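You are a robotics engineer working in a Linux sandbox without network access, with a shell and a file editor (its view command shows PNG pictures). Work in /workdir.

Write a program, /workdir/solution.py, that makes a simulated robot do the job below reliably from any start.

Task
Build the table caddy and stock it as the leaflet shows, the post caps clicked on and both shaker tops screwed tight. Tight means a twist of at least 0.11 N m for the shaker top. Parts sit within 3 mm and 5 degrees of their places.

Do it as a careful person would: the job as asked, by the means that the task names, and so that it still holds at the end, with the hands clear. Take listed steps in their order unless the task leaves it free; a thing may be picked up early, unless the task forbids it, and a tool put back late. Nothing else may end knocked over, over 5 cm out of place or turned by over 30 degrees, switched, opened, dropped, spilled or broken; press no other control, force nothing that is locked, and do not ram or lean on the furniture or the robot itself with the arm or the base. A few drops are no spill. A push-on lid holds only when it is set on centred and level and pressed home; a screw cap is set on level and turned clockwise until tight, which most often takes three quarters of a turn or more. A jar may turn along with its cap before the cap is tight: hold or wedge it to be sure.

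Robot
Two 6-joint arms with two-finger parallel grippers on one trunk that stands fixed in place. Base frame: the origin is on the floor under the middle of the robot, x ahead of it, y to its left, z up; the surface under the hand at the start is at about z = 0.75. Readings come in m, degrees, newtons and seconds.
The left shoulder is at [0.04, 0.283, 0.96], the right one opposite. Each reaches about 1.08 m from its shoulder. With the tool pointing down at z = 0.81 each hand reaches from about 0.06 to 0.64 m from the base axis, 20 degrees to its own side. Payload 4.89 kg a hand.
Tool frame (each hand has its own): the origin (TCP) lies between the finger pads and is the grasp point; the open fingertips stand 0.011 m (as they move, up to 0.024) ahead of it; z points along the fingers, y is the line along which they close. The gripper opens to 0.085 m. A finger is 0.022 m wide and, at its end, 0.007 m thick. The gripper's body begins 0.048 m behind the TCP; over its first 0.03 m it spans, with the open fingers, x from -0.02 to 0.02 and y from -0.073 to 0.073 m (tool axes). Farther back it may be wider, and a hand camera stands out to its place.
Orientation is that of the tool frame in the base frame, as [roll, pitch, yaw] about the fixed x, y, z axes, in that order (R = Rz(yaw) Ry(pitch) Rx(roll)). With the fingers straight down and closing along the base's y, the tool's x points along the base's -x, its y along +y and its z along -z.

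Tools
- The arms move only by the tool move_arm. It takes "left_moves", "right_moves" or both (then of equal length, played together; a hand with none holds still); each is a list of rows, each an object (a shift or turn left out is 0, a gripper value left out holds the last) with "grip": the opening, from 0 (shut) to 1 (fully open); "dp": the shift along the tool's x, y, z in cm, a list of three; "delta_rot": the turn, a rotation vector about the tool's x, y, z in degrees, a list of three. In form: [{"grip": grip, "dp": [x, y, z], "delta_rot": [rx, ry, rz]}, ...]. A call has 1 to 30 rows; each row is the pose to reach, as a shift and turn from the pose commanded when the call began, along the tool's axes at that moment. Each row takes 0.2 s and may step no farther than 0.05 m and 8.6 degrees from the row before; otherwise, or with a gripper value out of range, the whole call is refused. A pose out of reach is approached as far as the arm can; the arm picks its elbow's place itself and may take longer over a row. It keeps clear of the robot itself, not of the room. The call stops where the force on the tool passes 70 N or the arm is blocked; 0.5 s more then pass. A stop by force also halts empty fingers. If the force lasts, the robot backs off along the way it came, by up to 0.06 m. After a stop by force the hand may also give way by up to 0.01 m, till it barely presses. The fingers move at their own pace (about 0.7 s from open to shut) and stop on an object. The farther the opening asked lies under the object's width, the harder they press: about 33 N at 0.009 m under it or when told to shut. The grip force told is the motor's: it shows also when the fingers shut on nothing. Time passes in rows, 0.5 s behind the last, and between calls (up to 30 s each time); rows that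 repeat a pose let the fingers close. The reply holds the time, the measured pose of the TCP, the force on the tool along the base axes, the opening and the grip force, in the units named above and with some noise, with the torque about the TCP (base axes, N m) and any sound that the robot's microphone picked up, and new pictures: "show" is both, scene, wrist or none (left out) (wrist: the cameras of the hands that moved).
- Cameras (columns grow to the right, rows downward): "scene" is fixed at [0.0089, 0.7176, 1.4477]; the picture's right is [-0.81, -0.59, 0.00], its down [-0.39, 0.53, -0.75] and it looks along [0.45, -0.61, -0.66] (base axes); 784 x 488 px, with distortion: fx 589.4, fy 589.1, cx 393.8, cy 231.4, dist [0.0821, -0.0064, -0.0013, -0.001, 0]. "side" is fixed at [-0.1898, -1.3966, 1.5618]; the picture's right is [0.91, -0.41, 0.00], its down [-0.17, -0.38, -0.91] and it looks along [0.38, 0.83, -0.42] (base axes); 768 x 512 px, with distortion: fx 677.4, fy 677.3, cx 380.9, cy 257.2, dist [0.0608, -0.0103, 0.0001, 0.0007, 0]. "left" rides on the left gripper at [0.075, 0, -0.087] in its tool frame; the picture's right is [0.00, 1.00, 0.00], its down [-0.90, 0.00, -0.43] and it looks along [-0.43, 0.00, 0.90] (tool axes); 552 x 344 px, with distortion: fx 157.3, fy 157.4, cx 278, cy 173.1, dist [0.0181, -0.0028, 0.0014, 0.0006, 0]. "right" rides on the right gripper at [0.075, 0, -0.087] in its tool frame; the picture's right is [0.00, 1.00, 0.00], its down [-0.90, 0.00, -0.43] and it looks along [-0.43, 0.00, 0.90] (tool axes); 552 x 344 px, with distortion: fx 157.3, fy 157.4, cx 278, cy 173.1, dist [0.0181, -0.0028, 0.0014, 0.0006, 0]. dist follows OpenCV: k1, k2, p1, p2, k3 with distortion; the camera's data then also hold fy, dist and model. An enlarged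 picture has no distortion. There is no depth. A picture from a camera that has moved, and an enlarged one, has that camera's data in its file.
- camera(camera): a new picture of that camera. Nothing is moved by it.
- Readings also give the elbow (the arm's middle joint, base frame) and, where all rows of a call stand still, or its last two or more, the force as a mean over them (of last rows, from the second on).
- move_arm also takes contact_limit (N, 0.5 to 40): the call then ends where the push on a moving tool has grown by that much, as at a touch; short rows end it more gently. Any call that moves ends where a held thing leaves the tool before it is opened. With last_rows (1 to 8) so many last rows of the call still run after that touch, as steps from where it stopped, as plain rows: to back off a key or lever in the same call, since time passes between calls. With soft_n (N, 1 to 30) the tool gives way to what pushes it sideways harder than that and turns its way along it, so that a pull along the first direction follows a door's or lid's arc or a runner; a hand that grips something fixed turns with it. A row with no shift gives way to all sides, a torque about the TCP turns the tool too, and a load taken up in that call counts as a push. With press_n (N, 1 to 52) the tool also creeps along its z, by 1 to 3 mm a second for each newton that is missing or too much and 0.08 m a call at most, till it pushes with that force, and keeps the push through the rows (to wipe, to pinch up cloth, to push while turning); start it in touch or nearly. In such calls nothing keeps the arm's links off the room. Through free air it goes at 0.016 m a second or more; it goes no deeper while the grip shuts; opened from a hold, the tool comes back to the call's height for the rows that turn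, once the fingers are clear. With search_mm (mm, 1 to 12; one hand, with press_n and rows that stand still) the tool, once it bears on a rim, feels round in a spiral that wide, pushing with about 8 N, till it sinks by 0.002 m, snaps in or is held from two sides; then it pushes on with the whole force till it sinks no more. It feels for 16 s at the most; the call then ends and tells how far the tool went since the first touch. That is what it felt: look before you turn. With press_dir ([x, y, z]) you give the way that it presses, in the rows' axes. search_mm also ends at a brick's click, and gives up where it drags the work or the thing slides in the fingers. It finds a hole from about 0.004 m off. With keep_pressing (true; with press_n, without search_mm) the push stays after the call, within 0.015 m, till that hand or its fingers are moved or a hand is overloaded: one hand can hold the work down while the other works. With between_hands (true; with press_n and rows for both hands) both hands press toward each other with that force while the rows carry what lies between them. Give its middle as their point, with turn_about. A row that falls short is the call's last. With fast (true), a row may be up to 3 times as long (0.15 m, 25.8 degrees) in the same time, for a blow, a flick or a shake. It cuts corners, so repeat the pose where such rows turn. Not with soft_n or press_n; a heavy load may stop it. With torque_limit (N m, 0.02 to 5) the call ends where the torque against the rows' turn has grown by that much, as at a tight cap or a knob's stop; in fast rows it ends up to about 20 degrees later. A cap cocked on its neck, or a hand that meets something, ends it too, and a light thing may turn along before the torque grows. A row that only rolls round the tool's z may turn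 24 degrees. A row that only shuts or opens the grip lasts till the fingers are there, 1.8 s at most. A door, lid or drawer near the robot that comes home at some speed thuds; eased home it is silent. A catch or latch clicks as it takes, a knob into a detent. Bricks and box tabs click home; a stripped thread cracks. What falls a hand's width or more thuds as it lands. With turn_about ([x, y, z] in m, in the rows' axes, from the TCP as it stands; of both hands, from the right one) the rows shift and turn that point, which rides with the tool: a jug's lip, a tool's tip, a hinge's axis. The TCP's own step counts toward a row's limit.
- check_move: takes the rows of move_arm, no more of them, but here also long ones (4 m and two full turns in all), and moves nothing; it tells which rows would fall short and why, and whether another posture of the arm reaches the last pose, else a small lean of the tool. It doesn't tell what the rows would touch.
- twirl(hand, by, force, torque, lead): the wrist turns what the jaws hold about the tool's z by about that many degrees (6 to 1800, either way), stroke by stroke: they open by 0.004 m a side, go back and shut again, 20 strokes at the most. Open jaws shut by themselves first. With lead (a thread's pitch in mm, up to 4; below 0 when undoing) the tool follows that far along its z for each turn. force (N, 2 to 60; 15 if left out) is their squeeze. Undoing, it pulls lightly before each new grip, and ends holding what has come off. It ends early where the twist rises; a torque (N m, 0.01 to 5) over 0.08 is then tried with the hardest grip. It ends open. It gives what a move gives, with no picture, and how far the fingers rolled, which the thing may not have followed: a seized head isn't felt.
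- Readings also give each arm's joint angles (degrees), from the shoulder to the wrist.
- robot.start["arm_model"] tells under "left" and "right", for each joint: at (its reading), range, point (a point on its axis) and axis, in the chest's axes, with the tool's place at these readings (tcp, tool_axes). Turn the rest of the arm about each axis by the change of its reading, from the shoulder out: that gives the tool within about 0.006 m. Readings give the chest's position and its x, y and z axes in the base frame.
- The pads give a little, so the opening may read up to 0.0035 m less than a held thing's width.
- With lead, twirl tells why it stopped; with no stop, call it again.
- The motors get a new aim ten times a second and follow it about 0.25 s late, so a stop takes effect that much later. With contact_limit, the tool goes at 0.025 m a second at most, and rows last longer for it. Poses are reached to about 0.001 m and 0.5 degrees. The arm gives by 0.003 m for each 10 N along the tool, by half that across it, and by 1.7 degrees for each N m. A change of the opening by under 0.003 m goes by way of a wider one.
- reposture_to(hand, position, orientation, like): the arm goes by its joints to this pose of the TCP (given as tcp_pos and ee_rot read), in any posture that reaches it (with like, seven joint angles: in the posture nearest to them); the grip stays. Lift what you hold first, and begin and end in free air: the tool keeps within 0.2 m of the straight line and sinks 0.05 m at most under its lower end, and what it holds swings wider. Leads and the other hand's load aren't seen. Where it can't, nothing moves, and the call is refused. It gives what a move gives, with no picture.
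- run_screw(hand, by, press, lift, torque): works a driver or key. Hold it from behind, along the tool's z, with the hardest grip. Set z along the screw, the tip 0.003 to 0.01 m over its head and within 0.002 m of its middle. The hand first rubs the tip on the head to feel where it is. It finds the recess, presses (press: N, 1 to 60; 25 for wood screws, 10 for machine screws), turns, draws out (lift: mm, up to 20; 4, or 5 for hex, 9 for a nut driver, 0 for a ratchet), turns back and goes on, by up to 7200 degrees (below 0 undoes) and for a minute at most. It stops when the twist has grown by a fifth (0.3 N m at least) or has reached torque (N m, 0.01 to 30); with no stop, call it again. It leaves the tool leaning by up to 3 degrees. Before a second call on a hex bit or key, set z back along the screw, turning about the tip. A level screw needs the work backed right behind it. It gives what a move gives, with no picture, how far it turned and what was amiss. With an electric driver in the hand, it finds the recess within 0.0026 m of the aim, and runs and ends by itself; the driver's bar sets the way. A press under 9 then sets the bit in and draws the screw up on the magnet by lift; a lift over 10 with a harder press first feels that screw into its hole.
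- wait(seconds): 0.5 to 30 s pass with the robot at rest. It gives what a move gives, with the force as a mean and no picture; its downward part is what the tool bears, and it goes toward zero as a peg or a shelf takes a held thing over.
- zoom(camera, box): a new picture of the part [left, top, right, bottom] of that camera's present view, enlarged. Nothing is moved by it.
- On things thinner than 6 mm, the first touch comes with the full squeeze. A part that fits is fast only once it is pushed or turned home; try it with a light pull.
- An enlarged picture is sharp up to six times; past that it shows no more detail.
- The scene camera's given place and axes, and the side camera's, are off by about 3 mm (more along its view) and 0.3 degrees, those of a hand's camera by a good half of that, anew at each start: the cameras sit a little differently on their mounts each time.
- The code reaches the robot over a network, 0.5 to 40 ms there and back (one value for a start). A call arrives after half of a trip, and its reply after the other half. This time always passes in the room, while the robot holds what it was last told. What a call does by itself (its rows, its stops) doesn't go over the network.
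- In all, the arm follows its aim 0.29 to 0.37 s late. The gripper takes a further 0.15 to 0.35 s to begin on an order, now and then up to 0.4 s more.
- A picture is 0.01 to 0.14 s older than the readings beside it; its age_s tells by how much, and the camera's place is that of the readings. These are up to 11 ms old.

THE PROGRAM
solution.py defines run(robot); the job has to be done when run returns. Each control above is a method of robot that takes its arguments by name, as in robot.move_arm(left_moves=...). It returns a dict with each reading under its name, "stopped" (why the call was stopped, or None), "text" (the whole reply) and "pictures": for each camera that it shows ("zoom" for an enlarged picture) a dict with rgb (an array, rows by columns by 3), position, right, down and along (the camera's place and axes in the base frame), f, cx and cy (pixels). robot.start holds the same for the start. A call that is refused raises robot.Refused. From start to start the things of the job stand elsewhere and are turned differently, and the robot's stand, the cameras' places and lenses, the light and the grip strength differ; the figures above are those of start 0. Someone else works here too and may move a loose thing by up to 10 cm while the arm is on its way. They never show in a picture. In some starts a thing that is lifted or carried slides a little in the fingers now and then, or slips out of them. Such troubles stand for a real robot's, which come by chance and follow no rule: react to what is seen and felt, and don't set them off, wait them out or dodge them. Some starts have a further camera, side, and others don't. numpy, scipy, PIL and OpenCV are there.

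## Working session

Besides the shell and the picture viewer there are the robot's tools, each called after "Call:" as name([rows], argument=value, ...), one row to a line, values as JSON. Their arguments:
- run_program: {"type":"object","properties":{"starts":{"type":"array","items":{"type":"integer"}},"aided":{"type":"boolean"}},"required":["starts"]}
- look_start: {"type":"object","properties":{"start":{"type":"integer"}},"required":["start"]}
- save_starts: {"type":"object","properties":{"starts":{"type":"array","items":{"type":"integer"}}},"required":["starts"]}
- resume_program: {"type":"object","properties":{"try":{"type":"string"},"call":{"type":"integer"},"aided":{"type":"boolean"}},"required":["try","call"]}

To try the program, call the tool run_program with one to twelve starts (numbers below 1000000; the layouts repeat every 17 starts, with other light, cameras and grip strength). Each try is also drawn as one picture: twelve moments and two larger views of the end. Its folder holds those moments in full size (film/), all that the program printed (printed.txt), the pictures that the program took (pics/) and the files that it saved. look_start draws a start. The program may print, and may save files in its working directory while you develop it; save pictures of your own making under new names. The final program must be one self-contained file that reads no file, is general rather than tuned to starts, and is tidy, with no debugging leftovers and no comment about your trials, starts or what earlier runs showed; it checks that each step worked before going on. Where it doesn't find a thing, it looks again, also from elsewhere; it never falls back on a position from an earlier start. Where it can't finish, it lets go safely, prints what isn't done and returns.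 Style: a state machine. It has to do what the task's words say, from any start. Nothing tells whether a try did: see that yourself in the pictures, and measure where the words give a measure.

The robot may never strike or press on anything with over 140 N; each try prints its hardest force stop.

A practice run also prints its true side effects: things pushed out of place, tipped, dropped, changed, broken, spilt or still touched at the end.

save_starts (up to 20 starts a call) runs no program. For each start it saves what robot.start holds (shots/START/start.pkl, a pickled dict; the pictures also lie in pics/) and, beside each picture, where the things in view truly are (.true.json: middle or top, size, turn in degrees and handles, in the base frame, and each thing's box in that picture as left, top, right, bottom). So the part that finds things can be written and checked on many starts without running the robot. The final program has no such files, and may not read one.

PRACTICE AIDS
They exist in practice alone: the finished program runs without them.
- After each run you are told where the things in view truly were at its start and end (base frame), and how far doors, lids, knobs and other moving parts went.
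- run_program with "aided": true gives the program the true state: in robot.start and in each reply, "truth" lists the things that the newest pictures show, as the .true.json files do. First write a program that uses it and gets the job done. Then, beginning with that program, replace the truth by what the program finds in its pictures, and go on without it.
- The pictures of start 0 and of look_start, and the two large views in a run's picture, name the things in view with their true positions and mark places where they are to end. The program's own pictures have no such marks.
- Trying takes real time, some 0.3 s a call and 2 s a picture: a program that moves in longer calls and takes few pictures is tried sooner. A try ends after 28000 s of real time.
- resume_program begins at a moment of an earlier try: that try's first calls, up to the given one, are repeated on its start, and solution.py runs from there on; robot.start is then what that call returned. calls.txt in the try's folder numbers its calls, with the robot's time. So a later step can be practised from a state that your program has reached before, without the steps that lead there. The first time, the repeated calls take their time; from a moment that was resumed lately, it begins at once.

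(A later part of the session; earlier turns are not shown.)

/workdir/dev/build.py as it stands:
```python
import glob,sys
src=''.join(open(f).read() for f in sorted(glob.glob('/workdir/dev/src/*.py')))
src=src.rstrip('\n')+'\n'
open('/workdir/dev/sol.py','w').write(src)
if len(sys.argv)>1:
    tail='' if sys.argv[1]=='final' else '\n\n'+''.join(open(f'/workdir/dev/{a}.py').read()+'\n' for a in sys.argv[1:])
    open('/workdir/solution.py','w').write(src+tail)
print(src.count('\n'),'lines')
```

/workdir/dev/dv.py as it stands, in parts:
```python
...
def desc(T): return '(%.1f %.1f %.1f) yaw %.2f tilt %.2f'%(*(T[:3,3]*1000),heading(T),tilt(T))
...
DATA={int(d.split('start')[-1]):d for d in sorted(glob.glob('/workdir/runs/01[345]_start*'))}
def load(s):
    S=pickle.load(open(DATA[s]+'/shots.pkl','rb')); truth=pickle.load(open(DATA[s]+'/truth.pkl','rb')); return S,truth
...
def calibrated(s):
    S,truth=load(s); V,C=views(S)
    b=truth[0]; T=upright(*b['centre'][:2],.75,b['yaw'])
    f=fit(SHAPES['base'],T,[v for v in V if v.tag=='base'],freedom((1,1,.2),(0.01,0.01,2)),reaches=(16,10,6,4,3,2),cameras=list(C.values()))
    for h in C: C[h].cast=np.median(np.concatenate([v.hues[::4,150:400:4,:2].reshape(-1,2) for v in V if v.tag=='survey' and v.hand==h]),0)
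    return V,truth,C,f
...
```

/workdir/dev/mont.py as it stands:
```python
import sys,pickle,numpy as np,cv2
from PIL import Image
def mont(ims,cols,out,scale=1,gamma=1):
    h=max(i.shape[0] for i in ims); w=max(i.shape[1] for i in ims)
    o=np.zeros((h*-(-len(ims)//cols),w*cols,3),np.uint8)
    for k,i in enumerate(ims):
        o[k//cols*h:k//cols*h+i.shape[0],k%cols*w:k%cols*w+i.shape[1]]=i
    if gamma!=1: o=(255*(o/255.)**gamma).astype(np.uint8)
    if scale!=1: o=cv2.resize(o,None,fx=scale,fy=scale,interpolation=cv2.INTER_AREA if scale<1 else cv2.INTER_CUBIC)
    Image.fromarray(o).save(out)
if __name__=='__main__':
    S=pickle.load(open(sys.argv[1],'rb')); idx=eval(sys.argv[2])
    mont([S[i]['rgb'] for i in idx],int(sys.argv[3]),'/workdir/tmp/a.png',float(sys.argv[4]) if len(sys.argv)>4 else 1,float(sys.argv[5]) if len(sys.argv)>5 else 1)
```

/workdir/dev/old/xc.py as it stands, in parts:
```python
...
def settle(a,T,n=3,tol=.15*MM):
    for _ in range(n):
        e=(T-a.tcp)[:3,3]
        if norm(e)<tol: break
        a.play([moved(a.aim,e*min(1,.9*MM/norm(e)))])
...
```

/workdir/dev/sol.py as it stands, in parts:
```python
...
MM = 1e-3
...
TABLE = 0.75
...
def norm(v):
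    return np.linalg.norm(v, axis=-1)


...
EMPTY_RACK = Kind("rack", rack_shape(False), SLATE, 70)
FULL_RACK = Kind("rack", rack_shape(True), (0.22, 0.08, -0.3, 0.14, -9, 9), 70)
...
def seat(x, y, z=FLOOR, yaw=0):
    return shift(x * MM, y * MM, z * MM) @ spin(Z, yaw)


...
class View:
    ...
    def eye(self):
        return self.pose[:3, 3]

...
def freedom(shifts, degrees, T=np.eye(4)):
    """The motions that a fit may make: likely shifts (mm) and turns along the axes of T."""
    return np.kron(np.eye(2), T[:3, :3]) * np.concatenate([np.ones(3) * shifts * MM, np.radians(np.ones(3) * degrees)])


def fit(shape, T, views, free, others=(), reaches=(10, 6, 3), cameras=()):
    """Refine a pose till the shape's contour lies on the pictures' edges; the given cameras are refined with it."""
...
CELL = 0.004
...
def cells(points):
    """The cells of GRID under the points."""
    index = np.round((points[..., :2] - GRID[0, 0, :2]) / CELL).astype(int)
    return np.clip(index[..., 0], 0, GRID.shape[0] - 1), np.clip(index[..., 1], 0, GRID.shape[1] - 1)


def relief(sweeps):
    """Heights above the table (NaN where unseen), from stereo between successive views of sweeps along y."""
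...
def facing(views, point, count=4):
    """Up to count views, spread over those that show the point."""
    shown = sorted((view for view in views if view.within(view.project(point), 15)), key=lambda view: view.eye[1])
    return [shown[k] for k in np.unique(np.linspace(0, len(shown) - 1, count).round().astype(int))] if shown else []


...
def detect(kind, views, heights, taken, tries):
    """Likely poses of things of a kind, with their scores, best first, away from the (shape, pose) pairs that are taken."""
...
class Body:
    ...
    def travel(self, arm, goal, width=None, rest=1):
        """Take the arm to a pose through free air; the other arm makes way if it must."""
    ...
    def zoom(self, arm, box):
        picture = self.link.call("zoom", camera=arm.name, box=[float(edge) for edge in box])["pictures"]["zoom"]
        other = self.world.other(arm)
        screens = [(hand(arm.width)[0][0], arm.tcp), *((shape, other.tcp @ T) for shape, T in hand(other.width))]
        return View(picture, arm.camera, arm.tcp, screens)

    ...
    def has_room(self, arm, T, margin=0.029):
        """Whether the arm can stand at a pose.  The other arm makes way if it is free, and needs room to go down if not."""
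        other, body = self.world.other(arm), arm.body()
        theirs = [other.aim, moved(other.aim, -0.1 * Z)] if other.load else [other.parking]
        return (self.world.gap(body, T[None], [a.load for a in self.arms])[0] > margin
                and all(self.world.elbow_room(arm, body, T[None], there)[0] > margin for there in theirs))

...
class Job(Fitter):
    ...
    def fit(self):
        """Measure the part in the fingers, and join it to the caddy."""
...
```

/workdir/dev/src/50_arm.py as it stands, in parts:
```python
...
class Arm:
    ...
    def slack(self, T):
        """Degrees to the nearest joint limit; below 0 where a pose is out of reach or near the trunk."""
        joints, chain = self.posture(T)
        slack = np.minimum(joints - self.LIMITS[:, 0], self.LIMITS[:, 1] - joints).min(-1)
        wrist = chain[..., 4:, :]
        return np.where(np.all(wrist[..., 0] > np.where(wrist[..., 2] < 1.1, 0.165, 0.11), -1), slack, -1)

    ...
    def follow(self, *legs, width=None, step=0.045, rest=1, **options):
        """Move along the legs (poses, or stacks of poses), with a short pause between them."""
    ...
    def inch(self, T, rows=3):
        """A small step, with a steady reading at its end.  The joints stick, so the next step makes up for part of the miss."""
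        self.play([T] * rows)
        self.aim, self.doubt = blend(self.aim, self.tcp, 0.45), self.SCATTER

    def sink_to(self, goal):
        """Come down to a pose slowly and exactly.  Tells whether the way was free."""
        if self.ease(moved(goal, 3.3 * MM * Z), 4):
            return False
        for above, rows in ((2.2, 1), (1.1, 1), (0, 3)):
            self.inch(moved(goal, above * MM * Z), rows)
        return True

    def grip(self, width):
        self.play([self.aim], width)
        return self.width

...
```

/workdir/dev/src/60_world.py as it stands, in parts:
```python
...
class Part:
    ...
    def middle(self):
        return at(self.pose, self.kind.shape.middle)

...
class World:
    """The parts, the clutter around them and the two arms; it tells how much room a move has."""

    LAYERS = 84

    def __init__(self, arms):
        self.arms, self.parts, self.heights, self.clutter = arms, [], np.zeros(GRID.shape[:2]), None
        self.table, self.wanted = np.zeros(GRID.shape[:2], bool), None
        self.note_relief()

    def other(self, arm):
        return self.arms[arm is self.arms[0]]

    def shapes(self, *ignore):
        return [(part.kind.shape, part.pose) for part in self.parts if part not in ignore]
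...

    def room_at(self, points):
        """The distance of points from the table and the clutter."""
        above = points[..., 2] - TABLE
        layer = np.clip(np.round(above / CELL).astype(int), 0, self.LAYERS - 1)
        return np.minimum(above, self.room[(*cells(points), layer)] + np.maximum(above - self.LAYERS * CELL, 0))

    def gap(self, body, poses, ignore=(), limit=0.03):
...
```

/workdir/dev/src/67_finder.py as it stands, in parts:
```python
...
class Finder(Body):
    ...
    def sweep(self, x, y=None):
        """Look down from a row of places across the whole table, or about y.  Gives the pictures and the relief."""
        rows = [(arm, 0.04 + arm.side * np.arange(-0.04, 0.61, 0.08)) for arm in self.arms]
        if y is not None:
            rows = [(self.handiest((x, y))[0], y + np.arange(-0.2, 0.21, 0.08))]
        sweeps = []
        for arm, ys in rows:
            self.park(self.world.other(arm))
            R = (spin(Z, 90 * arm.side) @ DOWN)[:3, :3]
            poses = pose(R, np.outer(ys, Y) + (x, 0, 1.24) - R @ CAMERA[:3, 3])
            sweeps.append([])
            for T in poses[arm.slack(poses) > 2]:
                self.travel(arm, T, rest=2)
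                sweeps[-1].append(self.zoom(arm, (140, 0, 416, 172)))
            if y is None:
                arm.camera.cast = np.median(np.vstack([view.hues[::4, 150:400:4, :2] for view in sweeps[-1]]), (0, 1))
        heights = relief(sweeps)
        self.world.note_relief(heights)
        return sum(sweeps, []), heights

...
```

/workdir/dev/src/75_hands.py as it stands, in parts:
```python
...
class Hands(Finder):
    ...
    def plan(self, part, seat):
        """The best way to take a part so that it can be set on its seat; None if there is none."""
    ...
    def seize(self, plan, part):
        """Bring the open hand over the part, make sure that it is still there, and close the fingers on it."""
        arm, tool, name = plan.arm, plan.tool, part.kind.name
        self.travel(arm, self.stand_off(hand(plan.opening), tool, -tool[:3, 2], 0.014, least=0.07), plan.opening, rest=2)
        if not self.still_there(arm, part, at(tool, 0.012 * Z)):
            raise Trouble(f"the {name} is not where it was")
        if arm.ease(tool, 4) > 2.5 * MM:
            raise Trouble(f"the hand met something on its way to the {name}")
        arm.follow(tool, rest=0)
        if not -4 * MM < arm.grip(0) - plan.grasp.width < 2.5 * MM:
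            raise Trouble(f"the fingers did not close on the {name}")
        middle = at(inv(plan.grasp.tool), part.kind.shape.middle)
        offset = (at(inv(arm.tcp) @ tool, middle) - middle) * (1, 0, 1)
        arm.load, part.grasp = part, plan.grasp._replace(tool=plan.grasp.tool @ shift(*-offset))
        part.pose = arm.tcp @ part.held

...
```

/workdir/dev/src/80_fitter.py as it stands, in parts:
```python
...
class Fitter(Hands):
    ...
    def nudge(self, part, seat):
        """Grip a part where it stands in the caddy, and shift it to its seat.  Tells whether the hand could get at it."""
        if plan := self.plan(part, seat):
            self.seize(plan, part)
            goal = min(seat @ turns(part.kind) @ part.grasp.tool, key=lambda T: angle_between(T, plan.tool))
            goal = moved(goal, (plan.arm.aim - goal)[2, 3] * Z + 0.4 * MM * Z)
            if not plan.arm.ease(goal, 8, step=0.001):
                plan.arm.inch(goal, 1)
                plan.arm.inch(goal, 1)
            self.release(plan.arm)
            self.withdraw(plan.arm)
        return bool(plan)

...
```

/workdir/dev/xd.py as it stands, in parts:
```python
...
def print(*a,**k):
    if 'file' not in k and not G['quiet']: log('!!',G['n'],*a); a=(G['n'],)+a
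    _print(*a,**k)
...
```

```bash
cd /workdir; python3 - <<'EOF'
import sys; sys.path.insert(0,'dev'); from ed import *
sub('60_world.py','''    LAYERS = 84
''','''    LAYERS = 84
    # The table stands in a corner: the arms keep to a smaller x and y than these, short of its walls.
    CORNER = (0.92, 0.69)
''')
sub('60_world.py','''        """The distance of points from the table and the clutter."""
        above = points[..., 2] - TABLE
        layer = np.clip(np.round(above / CELL).astype(int), 0, self.LAYERS - 1)
        return np.minimum(above, self.room[(*cells(points), layer)] + np.maximum(above - self.LAYERS * CELL, 0))
''','''        """The distance of points from the table, the walls and the clutter."""
        above = points[..., 2] - TABLE
        layer = np.clip(np.round(above / CELL).astype(int), 0, self.LAYERS - 1)
        clutter = self.room[(*cells(points), layer)] + np.maximum(above - self.LAYERS * CELL, 0)
        return np.min([above, clutter, self.CORNER[0] - points[..., 0], self.CORNER[1] - points[..., 1]], 0)
''')
sub('67_finder.py','''            for T in poses[arm.slack(poses) > 2]:
                self.travel(arm, T, rest=2)
                sweeps[-1].append(self.zoom(arm, (140, 0, 416, 172)))
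''','''            for T in poses[arm.slack(poses) > 2]:
                if self.has_room(arm, T, 0.02):
                    self.travel(arm, T, rest=2)
                    sweeps[-1].append(self.zoom(arm, (140, 0, 416, 172)))
''')
sub('50_arm.py','''    def sink_to(self, goal):''','''    def settle(self, T):
        """Make up for what the last move missed a pose by."""
        for _ in range(4):
            if norm((self.tcp - T)[:3, 3]) > 1.1 * MM:
                self.inch(T, 1)

    def sink_to(self, goal):''')
sub('75_hands.py','''        arm.follow(tool, rest=0)
        if not -4 * MM < arm.grip(0) - plan.grasp.width < 2.5 * MM:''','''        arm.settle(tool)
        if abs(arm.grip(0) - plan.grasp.width) > 2.5 * MM:''')
sub('80_fitter.py','''                plan.arm.inch(goal, 1)
                plan.arm.inch(goal, 1)
''','''                plan.arm.settle(goal)
''')
EOF
python3 dev/build.py; cat dev/dv.py | head -60; cat dev/off.py
```

```text
2186 lines
import sys,pickle,json,time
sys.path.insert(0,'/workdir/dev')
from sol import *
from mont import mont
np.set_printoptions(precision=2,suppress=True,linewidth=200)
def overlay(view,items,k=1,gamma=0.75,others=()):
    im=cv2.resize((255*(view.rgb/255.)**gamma).astype(np.uint8),None,fx=k,fy=k,interpolation=cv2.INTER_CUBIC)
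    for shape,T in items:
        e=view.edges(shape,T,2,[o for o in others if o[1] is not T])
        if e:
            for uv in view.project(e.points): cv2.circle(im,tuple(int(a) for a in((uv+.5)*k-.5)*16),int(8*k+4),(255,0,255),-1,cv2.LINE_AA,4)
    return im
def upright(x,y,z,yaw): return shift(x,y,z)@spin(Z,yaw)
def desc(T): return '(%.1f %.1f %.1f) yaw %.2f tilt %.2f'%(*(T[:3,3]*1000),heading(T),tilt(T))
def dimfit(make,d0,sig,groups,reaches=(12,8,5,3,3,2)):
    """groups: list of [T, views, free]"""
    d=np.array(d0,float); sig=np.array(sig,float); n=len(d); G=len(groups); st=np.zeros(n+6*G)
    for reach in reaches:
        sh=make(*d); alts=[]
        for k in range(n):
            for e in (1e-3,-1e-3):
                a=make(*(d+e*np.eye(n)[k]))
                if len(a.core)==len(sh.core): break
            alts.append((a,e))
        rows=[];F=[]
        for gi,(T,views,free) in enumerate(groups):
            for v in views:
                e=v.edges(sh,T,reach)
                if not e: continue
                g=v.gradients(e,at(T,sh.middle))[0]; eye=at(inv(T),v.eye)
                J=np.zeros((len(g),len(st))); J[:,n+6*gi:n+6*gi+6]=g@free
                for k,(a,eps) in enumerate(alts):
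                    if len(a.core)==len(sh.core): J[:,k]=((apply(T,a.contour(eye)[0][e.index])-e.points)*g[:,:3]).sum(1)/eps*sig[k]
                rows.append(J);F.append(e)
        J=np.vstack(rows); off=np.vstack([e.offsets for e in F]); w=np.vstack([e.strengths for e in F]); s=np.zeros(len(st))
        for b in np.geomspace(reach/2,max(0.7,reach/5),8):
            q=w*np.exp(-.5*((off-(J@s)[:,None])/b)**2); t=q.sum(1); ww=t/(t+.2)/b**2
            H=J.T@(J*ww[:,None])+np.eye(len(st)); s=np.linalg.solve(H,J.T@(ww*(q*off).sum(1)/(t+1e-9))-st)
        st+=s; d=d+s[:n]*sig
        for gi,g in enumerate(groups):
            m=g[2]@s[n+6*gi:n+6*gi+6]; g[0]=moved(turned(g[0],m[3:],at(g[0],sh.middle)),m[:3])
    print('dims',d,'+-',np.sqrt(np.diag(np.linalg.inv(H)))[:n]*sig,'support %.2f'%np.minimum(t,1).mean(),[desc(g[0]) for g in groups])
    return make(*d)
import glob
DATA={int(d.split('start')[-1]):d for d in sorted(glob.glob('/workdir/runs/01[345]_start*'))}
def load(s):
    S=pickle.load(open(DATA[s]+'/shots.pkl','rb')); truth=pickle.load(open(DATA[s]+'/truth.pkl','rb')); return S,truth
def views(S,C=None):
    C=C or {'left':Camera(),'right':Camera()}; V=[]
    for p in S:
        T=p['tcp'] if not isinstance(p['tcp'],tuple) else pose(p['tcp'][1],p['tcp'][0])
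        v=View(p,C[p['hand']],T); v.tag=p['tag']; v.hand=p['hand']; v.tcp=T; V.append(v)
    return V,C
SHAPES={n:k.shape for n,k in dict(base=BASE,mat=MAT,handle=HANDLE,divider=DIVIDER,cap=CAP,top=TOP,salt=SALT,pepper=PEPPER,chilli=CHILLI,picks=PICKS,wad=WAD,carton=CARTON,**{'long board':LONG,'end board':END}).items()}
KINDS={n:[k for k in globals().values() if isinstance(k,Kind) and k.shape is s][0] for n,s in SHAPES.items()}
def calibrated(s):
    S,truth=load(s); V,C=views(S)
    b=truth[0]; T=upright(*b['centre'][:2],.75,b['yaw'])
    f=fit(SHAPES['base'],T,[v for v in V if v.tag=='base'],freedom((1,1,.2),(0.01,0.01,2)),reaches=(16,10,6,4,3,2),cameras=list(C.values()))
    for h in C: C[h].cast=np.median(np.concatenate([v.hues[::4,150:400:4,:2].reshape(-1,2) for v in V if v.tag=='survey' and v.hand==h]),0)
import sys; sys.path.insert(0,'/workdir/dev')
def offline(*tails):
    src=open('/workdir/dev/sol.py').read()+''.join(open(f'/workdir/dev/{a}.py').read()+'\n' for a in ('xd',)+tails)
    import types; m=types.ModuleType('<run_path>'); sys.modules['<run_path>']=m; exec(compile(src,'sol','exec'),m.__dict__); m.G['quiet']=True; return m
```

```bash
cd /workdir; sed -n 60,100p dev/dv.py; cat > tmp/t1.py <<'EOF'
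import sys; sys.path.insert(0,'dev')
from dv import *
for s in sorted(DATA)[int(sys.argv[1])::2]:
    r=calibrated(s); V=r[0]; truth=load(s)[1]
    SV=[v for v in V if v.tag=='survey' and v.eye[1]<0.49]
    h=relief([[v for v in SV if v.hand==a] for a in('left','right')])
    d=detect(FULL_RACK,SV,h,[],3)
    T=fit(FULL_RACK.shape,d[0][1],facing(SV,d[0][1][:3,3],6),freedom((4,4,.3),(.01,.01,2)),(),(6,4,3,2)).pose
    hb=[t for t in truth if t['name'].startswith('handle')][0]
    print(s%17,len(SV),'%.2f'%max(v.eye[1] for v in V if v.tag=='survey'),['%.2f'%x[0] for x in d],desc(T),((T@seat(0,86,8))[:2,3]-hb['centre'][:2])*1e3,hb['yaw'],flush=True)
EOF
timeout 500 python3 tmp/t1.py 0 > tmp/o0 2>&1 & timeout 500 python3 tmp/t1.py 1 >tmp/o1 2>&1; wait; cat tmp/o0 tmp/o1
```

```text
    for h in C: C[h].cast=np.median(np.concatenate([v.hues[::4,150:400:4,:2].reshape(-1,2) for v in V if v.tag=='survey' and v.hand==h]),0)
    return V,truth,C,f
NAMES={'caddy base':'base','handle board':'handle','long board':'long board','end board':'end board','cross divider':'divider','salt pot':'salt','pepper pot':'pepper','chilli pot':'chilli','toothpick pot':'picks','sugar sachet carton':'carton','cream napkin wad':'wad','post cap':'cap'}
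def truth_poses(truth):
    out=[]
    for t in truth:
        n=NAMES[t['name']]; sh=SHAPES[n]; T=upright(*t['centre'],t['yaw']+(180 if n=='wad' else 0))@shift(z=-sh.middle[2])
        out.append((n,T,abs(t['tilt']-(90 if n=='wad' else 0))<4))
    return out
def ortho(SV,h=.77,reg=((.15,.95),(-.7,.78)),px=.0017):
    xs,ys=np.arange(*reg[0],px)[::-1],np.arange(*reg[1],px)[::-1]; G=np.stack([*np.meshgrid(xs,ys,indexing='ij'),np.full((len(xs),len(ys)),h)],-1)
    best=np.argmin([abs(ys-v.eye[1]) for v in SV],0); im=np.zeros(G.shape,np.uint8)
    for k,v in enumerate(SV): im[:,best==k]=cv2.remap(v.rgb,v.project(G).astype(np.float32),None,cv2.INTER_LINEAR)[:,best==k]
    return (255*(im/255.)**.8).astype(np.uint8),lambda P:(int((ys[0]-P[1])/px),int((xs[0]-P[0])/px))
0 14 0.64 ['0.71'] (431.4 396.1 750.6) yaw -4.67 tilt 0.04 [0.35 1.82] -5.0
2 14 0.64 ['0.70'] (530.8 464.5 750.2) yaw -0.68 tilt 0.01 [-0.16  2.54] -1.0
4 14 0.64 ['0.78'] (520.4 364.8 749.8) yaw 0.01 tilt 0.01 [0.38 2.82] 0.0
6 14 0.64 ['0.69'] (498.3 397.7 749.9) yaw 0.68 tilt 0.03 [0.23 2.7 ] 1.0
8 14 0.64 ['0.71'] (471.7 465.8 749.8) yaw 9.49 tilt 0.02 [-0.53  2.58] 9.0
10 14 0.52 ['0.69', '0.34'] (533.4 276.7 750.4) yaw -1.28 tilt 0.02 [0.37 1.64] -1.0
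12 14 0.59 ['0.67'] (535.9 317.5 750.2) yaw -8.89 tilt 0.01 [0.15 2.43] -9.0
14 14 0.64 ['0.71'] (576.8 432.8 750.2) yaw 13.84 tilt 0.02 [0.2 2.3] 14.0
16 14 0.64 ['0.73'] (443.6 405.5 750.2) yaw -7.86 tilt 0.02 [0.4  1.67] -8.0
1 14 0.59 ['0.72'] (438.6 337.2 750.1) yaw 8.29 tilt 0.02 [0.2  2.27] 8.0
3 14 0.64 ['0.71'] (477.5 363.0 750.5) yaw -1.68 tilt 0.03 [-0.01  1.99] -2.0
5 14 0.64 ['0.72'] (547.8 359.9 750.7) yaw -6.22 tilt 0.02 [1.08 2.38] -6.0
7 14 0.58 ['0.71', '0.31'] (524.5 331.2 750.1) yaw 9.82 tilt 0.00 [-0.14  1.98] 10.0
9 14 0.64 ['0.71'] (453.7 403.8 750.0) yaw 4.61 tilt 0.04 [-0.22  1.55] 5.0
11 14 0.64 ['0.70', '0.33'] (529.5 436.7 750.0) yaw 7.06 tilt 0.02 [-0.06  2.03] 7.0
13 14 0.64 ['0.73'] (576.8 395.4 749.6) yaw 5.80 tilt 0.03 [0.14 1.96] 6.0
15 14 0.64 ['0.76'] (551.7 366.1 750.5) yaw -0.80 tilt 0.02 [-0.09  2.14] -1.0
```

```bash
cd /workdir; timeout 500 python3 dev/fake.py "[2,11]" > tmp/o0 2>&1 & timeout 500 python3 dev/fake.py "[8,14]" >tmp/o1 2>&1; wait; cat tmp/o0 tmp/o1; python3 dev/build.py xd
```

```text
Trouble: the hand cannot get at the handle.
Trouble: the hand cannot get at the handle.
Trouble: the hand cannot get at the handle.
Trouble: the hand cannot get at the handle.
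Not done: a handle is not fitted; a divider is not fitted; a divider is not fitted; a post cap is not fitted; a post cap is not fitted; a post cap is not fitted; a post cap is not fitted; a salt pot is not fitted; a chilli pot is not fitted; a pepper pot is not fitted; a toothpick pot is not fitted; a shaker top is not fitted; a shaker top is not fitted; a sugar carton is not fitted; a napkin wad is not fitted.
2 long:l3 NOVIEW-study long:l4 end:l3 end:l3 NOVIEW-study NOVIEW-study NOVIEW-study NOVIEW-study | 249s sim, 63 zooms, 52 cpu
The caddy is built and stocked.
11 long:l3 long:l5 end:l3 end:l3 hand:l4 divi:l3 divi:l3 post:l3 post:r4 post:r3 post:r3 salt:r4 chil:r4 pepp:r4 toot:r4 shak:r4 arc120 shak:r4 arc120 suga:r5 napk:r5 | 785s sim, 169 zooms, 42 cpu
The caddy is built and stocked.
8 long:l3 long:l5 end:l3 end:l3 NOVIEW-study hand:l3 divi:l3 divi:l3 post:r3 post:r5 post:l3 post:r3 salt:l4 chil:r4 pepp:r4 toot:r4 shak:l4 arc120 shak:r4 arc120 suga:r5 napk:r5 | 792s sim, 168 zooms, 53 cpu
The caddy is built and stocked.
14 long:l3 long:l5 end:l3 end:l3 hand:l4 divi:l4 divi:l3 post:l3 post:r4 post:l3 post:r4 salt:r4 chil:l7 pepp:r4 toot:r4 shak:r4 arc120 shak:r4 arc120 suga:r5 napk:r5 | 814s sim, 169 zooms, 45 cpu
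2186 lines
```

```bash
cd /workdir; python3 - <<'EOF'
import sys; sys.path.insert(0,'dev'); from ed import *
sub('60_world.py','''    # The table stands in a corner: the arms keep to a smaller x and y than these, short of its walls.
    CORNER = (0.92, 0.69)
''','')
sub('60_world.py','''    def room_at(self, points):''','''    def corner(self):
        """The table stands in a corner.  The arms keep to a smaller x and y than these, short of its walls; the rack needs more room."""
        return 0.92, max([0.69] + [part.middle[1] + 0.35 for part in self.parts if part.kind is EMPTY_RACK])

    def room_at(self, points):''')
sub('60_world.py','''self.CORNER[0] - points[..., 0], self.CORNER[1] - points[..., 1]], 0)''','''*(wall - points[..., k] for k, wall in enumerate(self.corner()))], 0)''')
EOF
python3 dev/build.py; timeout 500 python3 dev/fake.py "[2]" > tmp/o0 2>&1 & timeout 500 python3 dev/fake.py "[8]" >tmp/o1 2>&1; wait; cat tmp/o0 tmp/o1; python3 dev/build.py xd
```

```text
2188 lines
The caddy is built and stocked.
2 long:l3 long:l4 end:l3 end:l3 hand:l3 divi:l3 divi:l3 post:l3 post:r4 post:l3 post:r3 pepp:l4 salt:l6 chil:l6 toot:r4 shak:l4 arc120 shak:r4 arc120 suga:r5 napk:r5 | 797s sim, 169 zooms, 38 cpu
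The caddy is built and stocked.
8 long:l3 long:l4 end:l3 end:l3 hand:l3 divi:l3 divi:l3 post:r3 post:r5 post:l3 post:r3 salt:l4 chil:r4 pepp:r4 toot:r4 shak:l4 arc120 shak:r4 arc120 suga:r5 napk:r5 | 795s sim, 169 zooms, 43 cpu
2188 lines
```

Call:
run_program(starts=[52,53,54,57,58,61])

```text
start 52: the program ran to its end; ended at 1473 s after 922 calls; force stops 0; side effects: none; picture: runs/044_start52/film.png
truly, at the start (base frame, m): caddy base middle [0.389, -0.007, 0.791], turned 13.0 degrees; handle board middle [0.426, 0.42, 0.833], turned 8.0 degrees; long board middle [0.432, 0.38, 0.785], turned 8.0 degrees; end board middle [0.377, 0.285, 0.785], turned 8.0 degrees; cross divider middle [0.383, 0.243, 0.785], turned 8.0 degrees; long board middle [0.438, 0.338, 0.785], turned 8.0 degrees; end board middle [0.512, 0.305, 0.785], turned 8.0 degrees; cross divider middle [0.518, 0.262, 0.785], turned 8.0 degrees; salt pot middle [0.409, 0.165, 0.789], turned 55.0 degrees; pepper pot middle [0.385, -0.339, 0.797], turned 8.0 degrees; chilli pot middle [0.375, -0.147, 0.797], turned 77.0 degrees; toothpick pot middle [0.475, -0.322, 0.798], turned 77.0 degrees; sugar sachet carton middle [0.453, -0.195, 0.792], turned -90.0 degrees; cream napkin wad middle [0.525, -0.195, 0.81], turned -90.0 degrees; post cap middle [0.266, -0.134, 0.757], turned -67.0 degrees; post cap middle [0.27, -0.365, 0.757], turned 45.0 degrees
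truly, at the end (base frame, m): caddy base middle [0.389, -0.007, 0.791], turned 13.0 degrees; handle board middle [0.39, -0.008, 0.843], turned 13.0 degrees; long board middle [0.376, 0.046, 0.795], turned 13.0 degrees; end board middle [0.279, -0.034, 0.795], turned -77.0 degrees; cross divider middle [0.333, -0.021, 0.796], turned -78.0 degrees; long board middle [0.402, -0.06, 0.795], turned 13.0 degrees; end board middle [0.501, 0.019, 0.795], turned -77.0 degrees; cross divider middle [0.447, 0.006, 0.795], turned -75.0 degrees; salt pot middle [0.466, 0.037, 0.807], turned 13.0 degrees; pepper pot middle [0.302, -0.001, 0.807], turned 104.0 degrees; chilli pot middle [0.478, -0.013, 0.807], turned 104.0 degrees; toothpick pot middle [0.313, -0.052, 0.808], turned -167.0 degrees; sugar sachet carton middle [0.381, 0.02, 0.802], turned -167.0 degrees; cream napkin wad middle [0.395, -0.033, 0.82], turned 13.0 degrees; post cap middle [0.291, -0.086, 0.831], turned -60.0 degrees; post cap middle [0.266, 0.02, 0.831], turned 53.0 degrees
435 Trouble: the fingers did not close on the post cap.
922 The caddy is built and stocked.

start 53: the program ran to its end; ended at 1501 s after 959 calls; force stops 0; side effects: none; picture: runs/044_start53/film.png
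truly, at the start (base frame, m): caddy base middle [0.592, 0.181, 0.791], turned -94.0 degrees; handle board middle [0.532, 0.548, 0.833], turned -1.0 degrees; long board middle [0.531, 0.508, 0.785], turned -1.0 degrees; end board middle [0.462, 0.423, 0.785], turned -1.0 degrees; cross divider middle [0.462, 0.38, 0.785], turned -1.0 degrees; long board middle [0.531, 0.465, 0.785], turned -1.0 degrees; end board middle [0.598, 0.421, 0.785], turned -1.0 degrees; cross divider middle [0.597, 0.378, 0.785], turned -1.0 degrees; salt pot middle [0.407, -0.29, 0.789], turned 46.0 degrees; pepper pot middle [0.41, 0.061, 0.793], turned 28.0 degrees; chilli pot middle [0.427, -0.049, 0.797], turned -176.0 degrees; toothpick pot middle [0.687, -0.082, 0.79], turned -94.0 degrees; sugar sachet carton middle [0.598, -0.212, 0.792], turned -167.0 degrees; cream napkin wad middle [0.619, -0.041, 0.81], turned -92.0 degrees; post cap middle [0.465, 0.292, 0.757], turned -55.0 degrees; post cap middle [0.462, 0.135, 0.757], turned -152.0 degrees
truly, at the end (base frame, m): caddy base middle [0.592, 0.181, 0.791], turned -95.0 degrees; handle board middle [0.594, 0.181, 0.843], turned -95.0 degrees; long board middle [0.538, 0.185, 0.795], turned -95.0 degrees; end board middle [0.584, 0.067, 0.795], turned -5.0 degrees; cross divider middle [0.589, 0.122, 0.796], turned -4.0 degrees; long board middle [0.647, 0.176, 0.795], turned -95.0 degrees; end board middle [0.602, 0.294, 0.795], turned -5.0 degrees; cross divider middle [0.598, 0.239, 0.795], turned -4.0 degrees; salt pot middle [0.574, 0.268, 0.807], turned 85.0 degrees; pepper pot middle [0.561, 0.1, 0.807], turned -8.0 degrees; chilli pot middle [0.624, 0.263, 0.807], turned -95.0 degrees; toothpick pot middle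 [0.612, 0.095, 0.808], turned 85.0 degrees; sugar sachet carton middle [0.566, 0.182, 0.802], turned -94.0 degrees; cream napkin wad middle [0.62, 0.179, 0.82], turned -95.0 degrees; post cap middle [0.529, 0.072, 0.831], turned -50.0 degrees; post cap middle [0.547, 0.299, 0.831], turned -112.0 degrees
601 Trouble: the post cap is not where it was.
959 The caddy is built and stocked.

start 54: the program ran to its end; ended at 1447 s after 910 calls; force stops 0; side effects: none; picture: runs/044_start54/film.png
truly, at the start (base frame, m): caddy base middle [0.489, 0.096, 0.791], turned -90.0 degrees; handle board middle [0.48, 0.447, 0.833], turned -2.0 degrees; long board middle [0.478, 0.407, 0.785], turned -2.0 degrees; end board middle [0.408, 0.323, 0.785], turned -2.0 degrees; cross divider middle [0.407, 0.28, 0.785], turned -2.0 degrees; long board middle [0.477, 0.364, 0.785], turned -2.0 degrees; end board middle [0.544, 0.319, 0.785], turned -2.0 degrees; cross divider middle [0.543, 0.276, 0.785], turned -2.0 degrees; salt pot middle [0.347, 0.019, 0.789], turned -89.0 degrees; pepper pot middle [0.346, -0.234, 0.797], turned -8.0 degrees; chilli pot middle [0.439, -0.363, 0.793], turned 119.0 degrees; toothpick pot middle [0.559, -0.287, 0.798], turned 100.0 degrees; sugar sachet carton middle [0.459, -0.094, 0.792], turned 159.0 degrees; cream napkin wad middle [0.575, -0.145, 0.81], turned -90.0 degrees; post cap middle [0.318, -0.164, 0.757], turned -158.0 degrees; post cap middle [0.381, 0.077, 0.757], turned -81.0 degrees
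truly, at the end (base frame, m): caddy base middle [0.489, 0.097, 0.791], turned -90.0 degrees; handle board middle [0.49, 0.096, 0.843], turned -90.0 degrees; long board middle [0.434, 0.096, 0.795], turned -90.0 degrees; end board middle [0.49, -0.017, 0.795], turned 0.0 degrees; cross divider middle [0.49, 0.037, 0.795], turned 1.0 degrees; long board middle [0.544, 0.098, 0.795], turned -90.0 degrees; end board middle [0.489, 0.211, 0.795], turned 0.0 degrees; cross divider middle [0.49, 0.155, 0.796], turned 2.0 degrees; salt pot middle [0.463, 0.181, 0.807], turned 0.0 degrees; pepper pot middle [0.463, 0.012, 0.807], turned -179.0 degrees; chilli pot middle [0.514, 0.181, 0.807], turned -180.0 degrees; toothpick pot middle [0.515, 0.013, 0.808], turned -1.0 degrees; sugar sachet carton middle [0.462, 0.096, 0.802], turned 91.0 degrees; cream napkin wad middle [0.516, 0.097, 0.82], turned -90.0 degrees; post cap middle [0.435, -0.017, 0.831], turned -116.0 degrees; post cap middle [0.543, 0.211, 0.831], turned -92.0 degrees
430 Trouble: the post cap slipped out of the fingers.
635 Trouble: the fingers did not close on the shaker top.
910 The caddy is built and stocked.

start 57: the program ran to its end; ended at 1359 s after 906 calls; force stops 0; side effects: none; picture: runs/044_start57/film.png
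truly, at the start (base frame, m): caddy base middle [0.486, 0.137, 0.791], turned -41.0 degrees; handle board middle [0.497, 0.481, 0.833], turned 1.0 degrees; long board middle [0.498, 0.441, 0.785], turned 1.0 degrees; end board middle [0.431, 0.354, 0.785], turned 1.0 degrees; cross divider middle [0.431, 0.311, 0.785], turned 1.0 degrees; long board middle [0.498, 0.398, 0.785], turned 1.0 degrees; end board middle [0.567, 0.356, 0.785], turned 1.0 degrees; cross divider middle [0.567, 0.313, 0.785], turned 1.0 degrees; salt pot middle [0.471, -0.376, 0.789], turned 157.0 degrees; pepper pot middle [0.502, -0.326, 0.792], turned -88.0 degrees; chilli pot middle [0.503, -0.23, 0.797], turned -90.0 degrees; toothpick pot middle [0.575, -0.23, 0.798], turned -90.0 degrees; sugar sachet carton middle [0.501, -0.125, 0.792], turned 113.0 degrees; cream napkin wad middle [0.575, -0.095, 0.81], turned -90.0 degrees; post cap middle [0.602, -0.329, 0.757], turned 90.0 degrees; post cap middle [0.401, -0.065, 0.765], turned 84.0 degrees
truly, at the end (base frame, m): caddy base middle [0.486, 0.136, 0.791], turned -41.0 degrees; handle board middle [0.486, 0.136, 0.843], turned -41.0 degrees; long board middle [0.45, 0.094, 0.795], turned -41.0 degrees; end board middle [0.572, 0.061, 0.795], turned 49.0 degrees; cross divider middle [0.53, 0.097, 0.796], turned 49.0 degrees; long board middle [0.522, 0.177, 0.795], turned -41.0 degrees; end board middle [0.4, 0.211, 0.795], turned 49.0 degrees; cross divider middle [0.443, 0.174, 0.795], turned 49.0 degrees; salt pot middle [0.405, 0.173, 0.807], turned -131.0 degrees; pepper pot middle [0.533, 0.061, 0.807], turned -41.0 degrees; chilli pot middle [0.438, 0.211, 0.807], turned 50.0 degrees; toothpick pot middle [0.567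, 0.1, 0.808], turned -131.0 degrees; sugar sachet carton middle [0.501, -0.125, 0.792], turned 113.0 degrees; cream napkin wad middle [0.575, -0.095, 0.81], turned -90.0 degrees; post cap middle [0.536, 0.02, 0.831], turned 165.0 degrees; post cap middle [0.364, 0.169, 0.831], turned 68.0 degrees
481 Trouble: the hand cannot get at the pepper pot.
490 Trouble: the hand cannot get at the pepper pot.
613 Trouble: a pepper pot is not to be found.
839 Trouble: the shaker top is not where it was.
849 Trouble: the shaker top is not where it was.
859 Trouble: the shaker top is not where it was.
869 Trouble: the shaker top is not where it was.
879 Trouble: the shaker top is not where it was.
889 Trouble: the shaker top is not where it was.
899 Trouble: the shaker top is not where it was.
906 Not done: a shaker top is not fitted; a shaker top is not fitted; a sugar carton is not fitted; a napkin wad is not fitted.

start 58: the program ran to its end; ended at 1436 s after 875 calls; force stops 0; side effects: none; picture: runs/044_start58/film.png
truly, at the start (base frame, m): caddy base middle [0.522, 0.089, 0.791], turned 4.0 degrees; handle board middle [0.51, 0.414, 0.833], turned 10.0 degrees; long board middle [0.517, 0.374, 0.785], turned 10.0 degrees; end board middle [0.464, 0.278, 0.785], turned 10.0 degrees; cross divider middle [0.472, 0.235, 0.785], turned 10.0 degrees; long board middle [0.524, 0.332, 0.785], turned 10.0 degrees; end board middle [0.599, 0.301, 0.785], turned 10.0 degrees; cross divider middle [0.606, 0.258, 0.785], turned 10.0 degrees; salt pot middle [0.567, -0.203, 0.797], turned -2.0 degrees; pepper pot middle [0.441, -0.164, 0.797], turned 72.0 degrees; chilli pot middle [0.419, -0.493, 0.789], turned -73.0 degrees; toothpick pot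 middle [0.604, -0.375, 0.798], turned 5.0 degrees; sugar sachet carton middle [0.511, -0.082, 0.784], turned -170.0 degrees; cream napkin wad middle [0.625, -0.195, 0.81], turned -90.0 degrees; post cap middle [0.429, -0.096, 0.757], turned -90.0 degrees; post cap middle [0.642, -0.029, 0.757], turned 123.0 degrees
truly, at the end (base frame, m): caddy base middle [0.523, 0.089, 0.791], turned 4.0 degrees; handle board middle [0.522, 0.088, 0.843], turned 4.0 degrees; long board middle [0.518, 0.144, 0.795], turned 4.0 degrees; end board middle [0.409, 0.08, 0.795], turned -86.0 degrees; cross divider middle [0.464, 0.084, 0.795], turned -84.0 degrees; long board middle [0.527, 0.034, 0.795], turned 4.0 degrees; end board middle [0.637, 0.097, 0.795], turned -86.0 degrees; cross divider middle [0.581, 0.093, 0.795], turned -86.0 degrees; salt pot middle [0.604, 0.122, 0.807], turned 5.0 degrees; pepper pot middle [0.437, 0.108, 0.807], turned 94.0 degrees; chilli pot middle [0.609, 0.069, 0.807], turned -177.0 degrees; toothpick pot middle [0.441, 0.056, 0.808], turned 95.0 degrees; sugar sachet carton middle [0.52, 0.116, 0.802], turned -175.0 degrees; cream napkin wad middle [0.524, 0.061, 0.82], turned 4.0 degrees; post cap middle [0.413, 0.026, 0.831], turned -65.0 degrees; post cap middle [0.632, 0.152, 0.831], turned 156.0 degrees
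494 Trouble: the fingers did not close on the salt pot.
875 The caddy is built and stocked.

start 61: the program ran to its end; ended at 1386 s after 889 calls; force stops 0; side effects: none; picture: runs/044_start61/film.png
truly, at the start (base frame, m): caddy base middle [0.513, -0.011, 0.791], turned 58.0 degrees; handle board middle [0.535, 0.36, 0.833], turned -1.0 degrees; long board middle [0.534, 0.32, 0.785], turned -1.0 degrees; end board middle [0.464, 0.236, 0.785], turned -1.0 degrees; cross divider middle [0.463, 0.193, 0.785], turned -1.0 degrees; long board middle [0.533, 0.277, 0.785], turned -1.0 degrees; end board middle [0.6, 0.233, 0.785], turned -1.0 degrees; cross divider middle [0.599, 0.19, 0.785], turned -1.0 degrees; salt pot middle [0.623, -0.339, 0.797], turned 170.0 degrees; pepper pot middle [0.401, -0.216, 0.797], turned -118.0 degrees; chilli pot middle [0.631, -0.475, 0.789], turned -89.0 degrees; toothpick pot middle [0.546, -0.341, 0.798], turned -139.0 degrees; sugar sachet carton middle [0.51, -0.435, 0.792], turned -2.0 degrees; cream napkin wad middle [0.625, -0.245, 0.81], turned -90.0 degrees; post cap middle [0.365, -0.31, 0.757], turned 106.0 degrees; post cap middle [0.563, -0.243, 0.765], turned -149.0 degrees
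truly, at the end (base frame, m): caddy base middle [0.514, -0.011, 0.791], turned 58.0 degrees; handle board middle [0.515, -0.011, 0.843], turned -122.0 degrees; long board middle [0.467, 0.018, 0.795], turned -122.0 degrees; end board middle [0.454, -0.107, 0.795], turned -32.0 degrees; cross divider middle [0.484, -0.061, 0.796], turned -35.0 degrees; long board middle [0.56, -0.04, 0.795], turned 58.0 degrees; end board middle [0.575, 0.086, 0.795], turned -32.0 degrees; cross divider middle [0.546, 0.039, 0.795], turned -34.0 degrees; salt pot middle [0.538, 0.074, 0.807], turned -124.0 degrees; pepper pot middle [0.447, -0.069, 0.807], turned -120.0 degrees; chilli pot middle [0.581, 0.046, 0.807], turned 58.0 degrees; toothpick pot middle [0.491, -0.096, 0.808], turned -32.0 degrees; sugar sachet carton middle [0.491, 0.003, 0.802], turned 57.0 degrees; cream napkin wad middle [0.537, -0.026, 0.82], turned -122.0 degrees; post cap middle [0.499, -0.136, 0.831], turned 100.0 degrees; post cap middle [0.528, 0.115, 0.831], turned -59.0 degrees
496 Trouble: the fingers did not close on the salt pot.
549 Trouble: the chilli pot slipped out of the fingers.
889 The caddy is built and stocked.
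```

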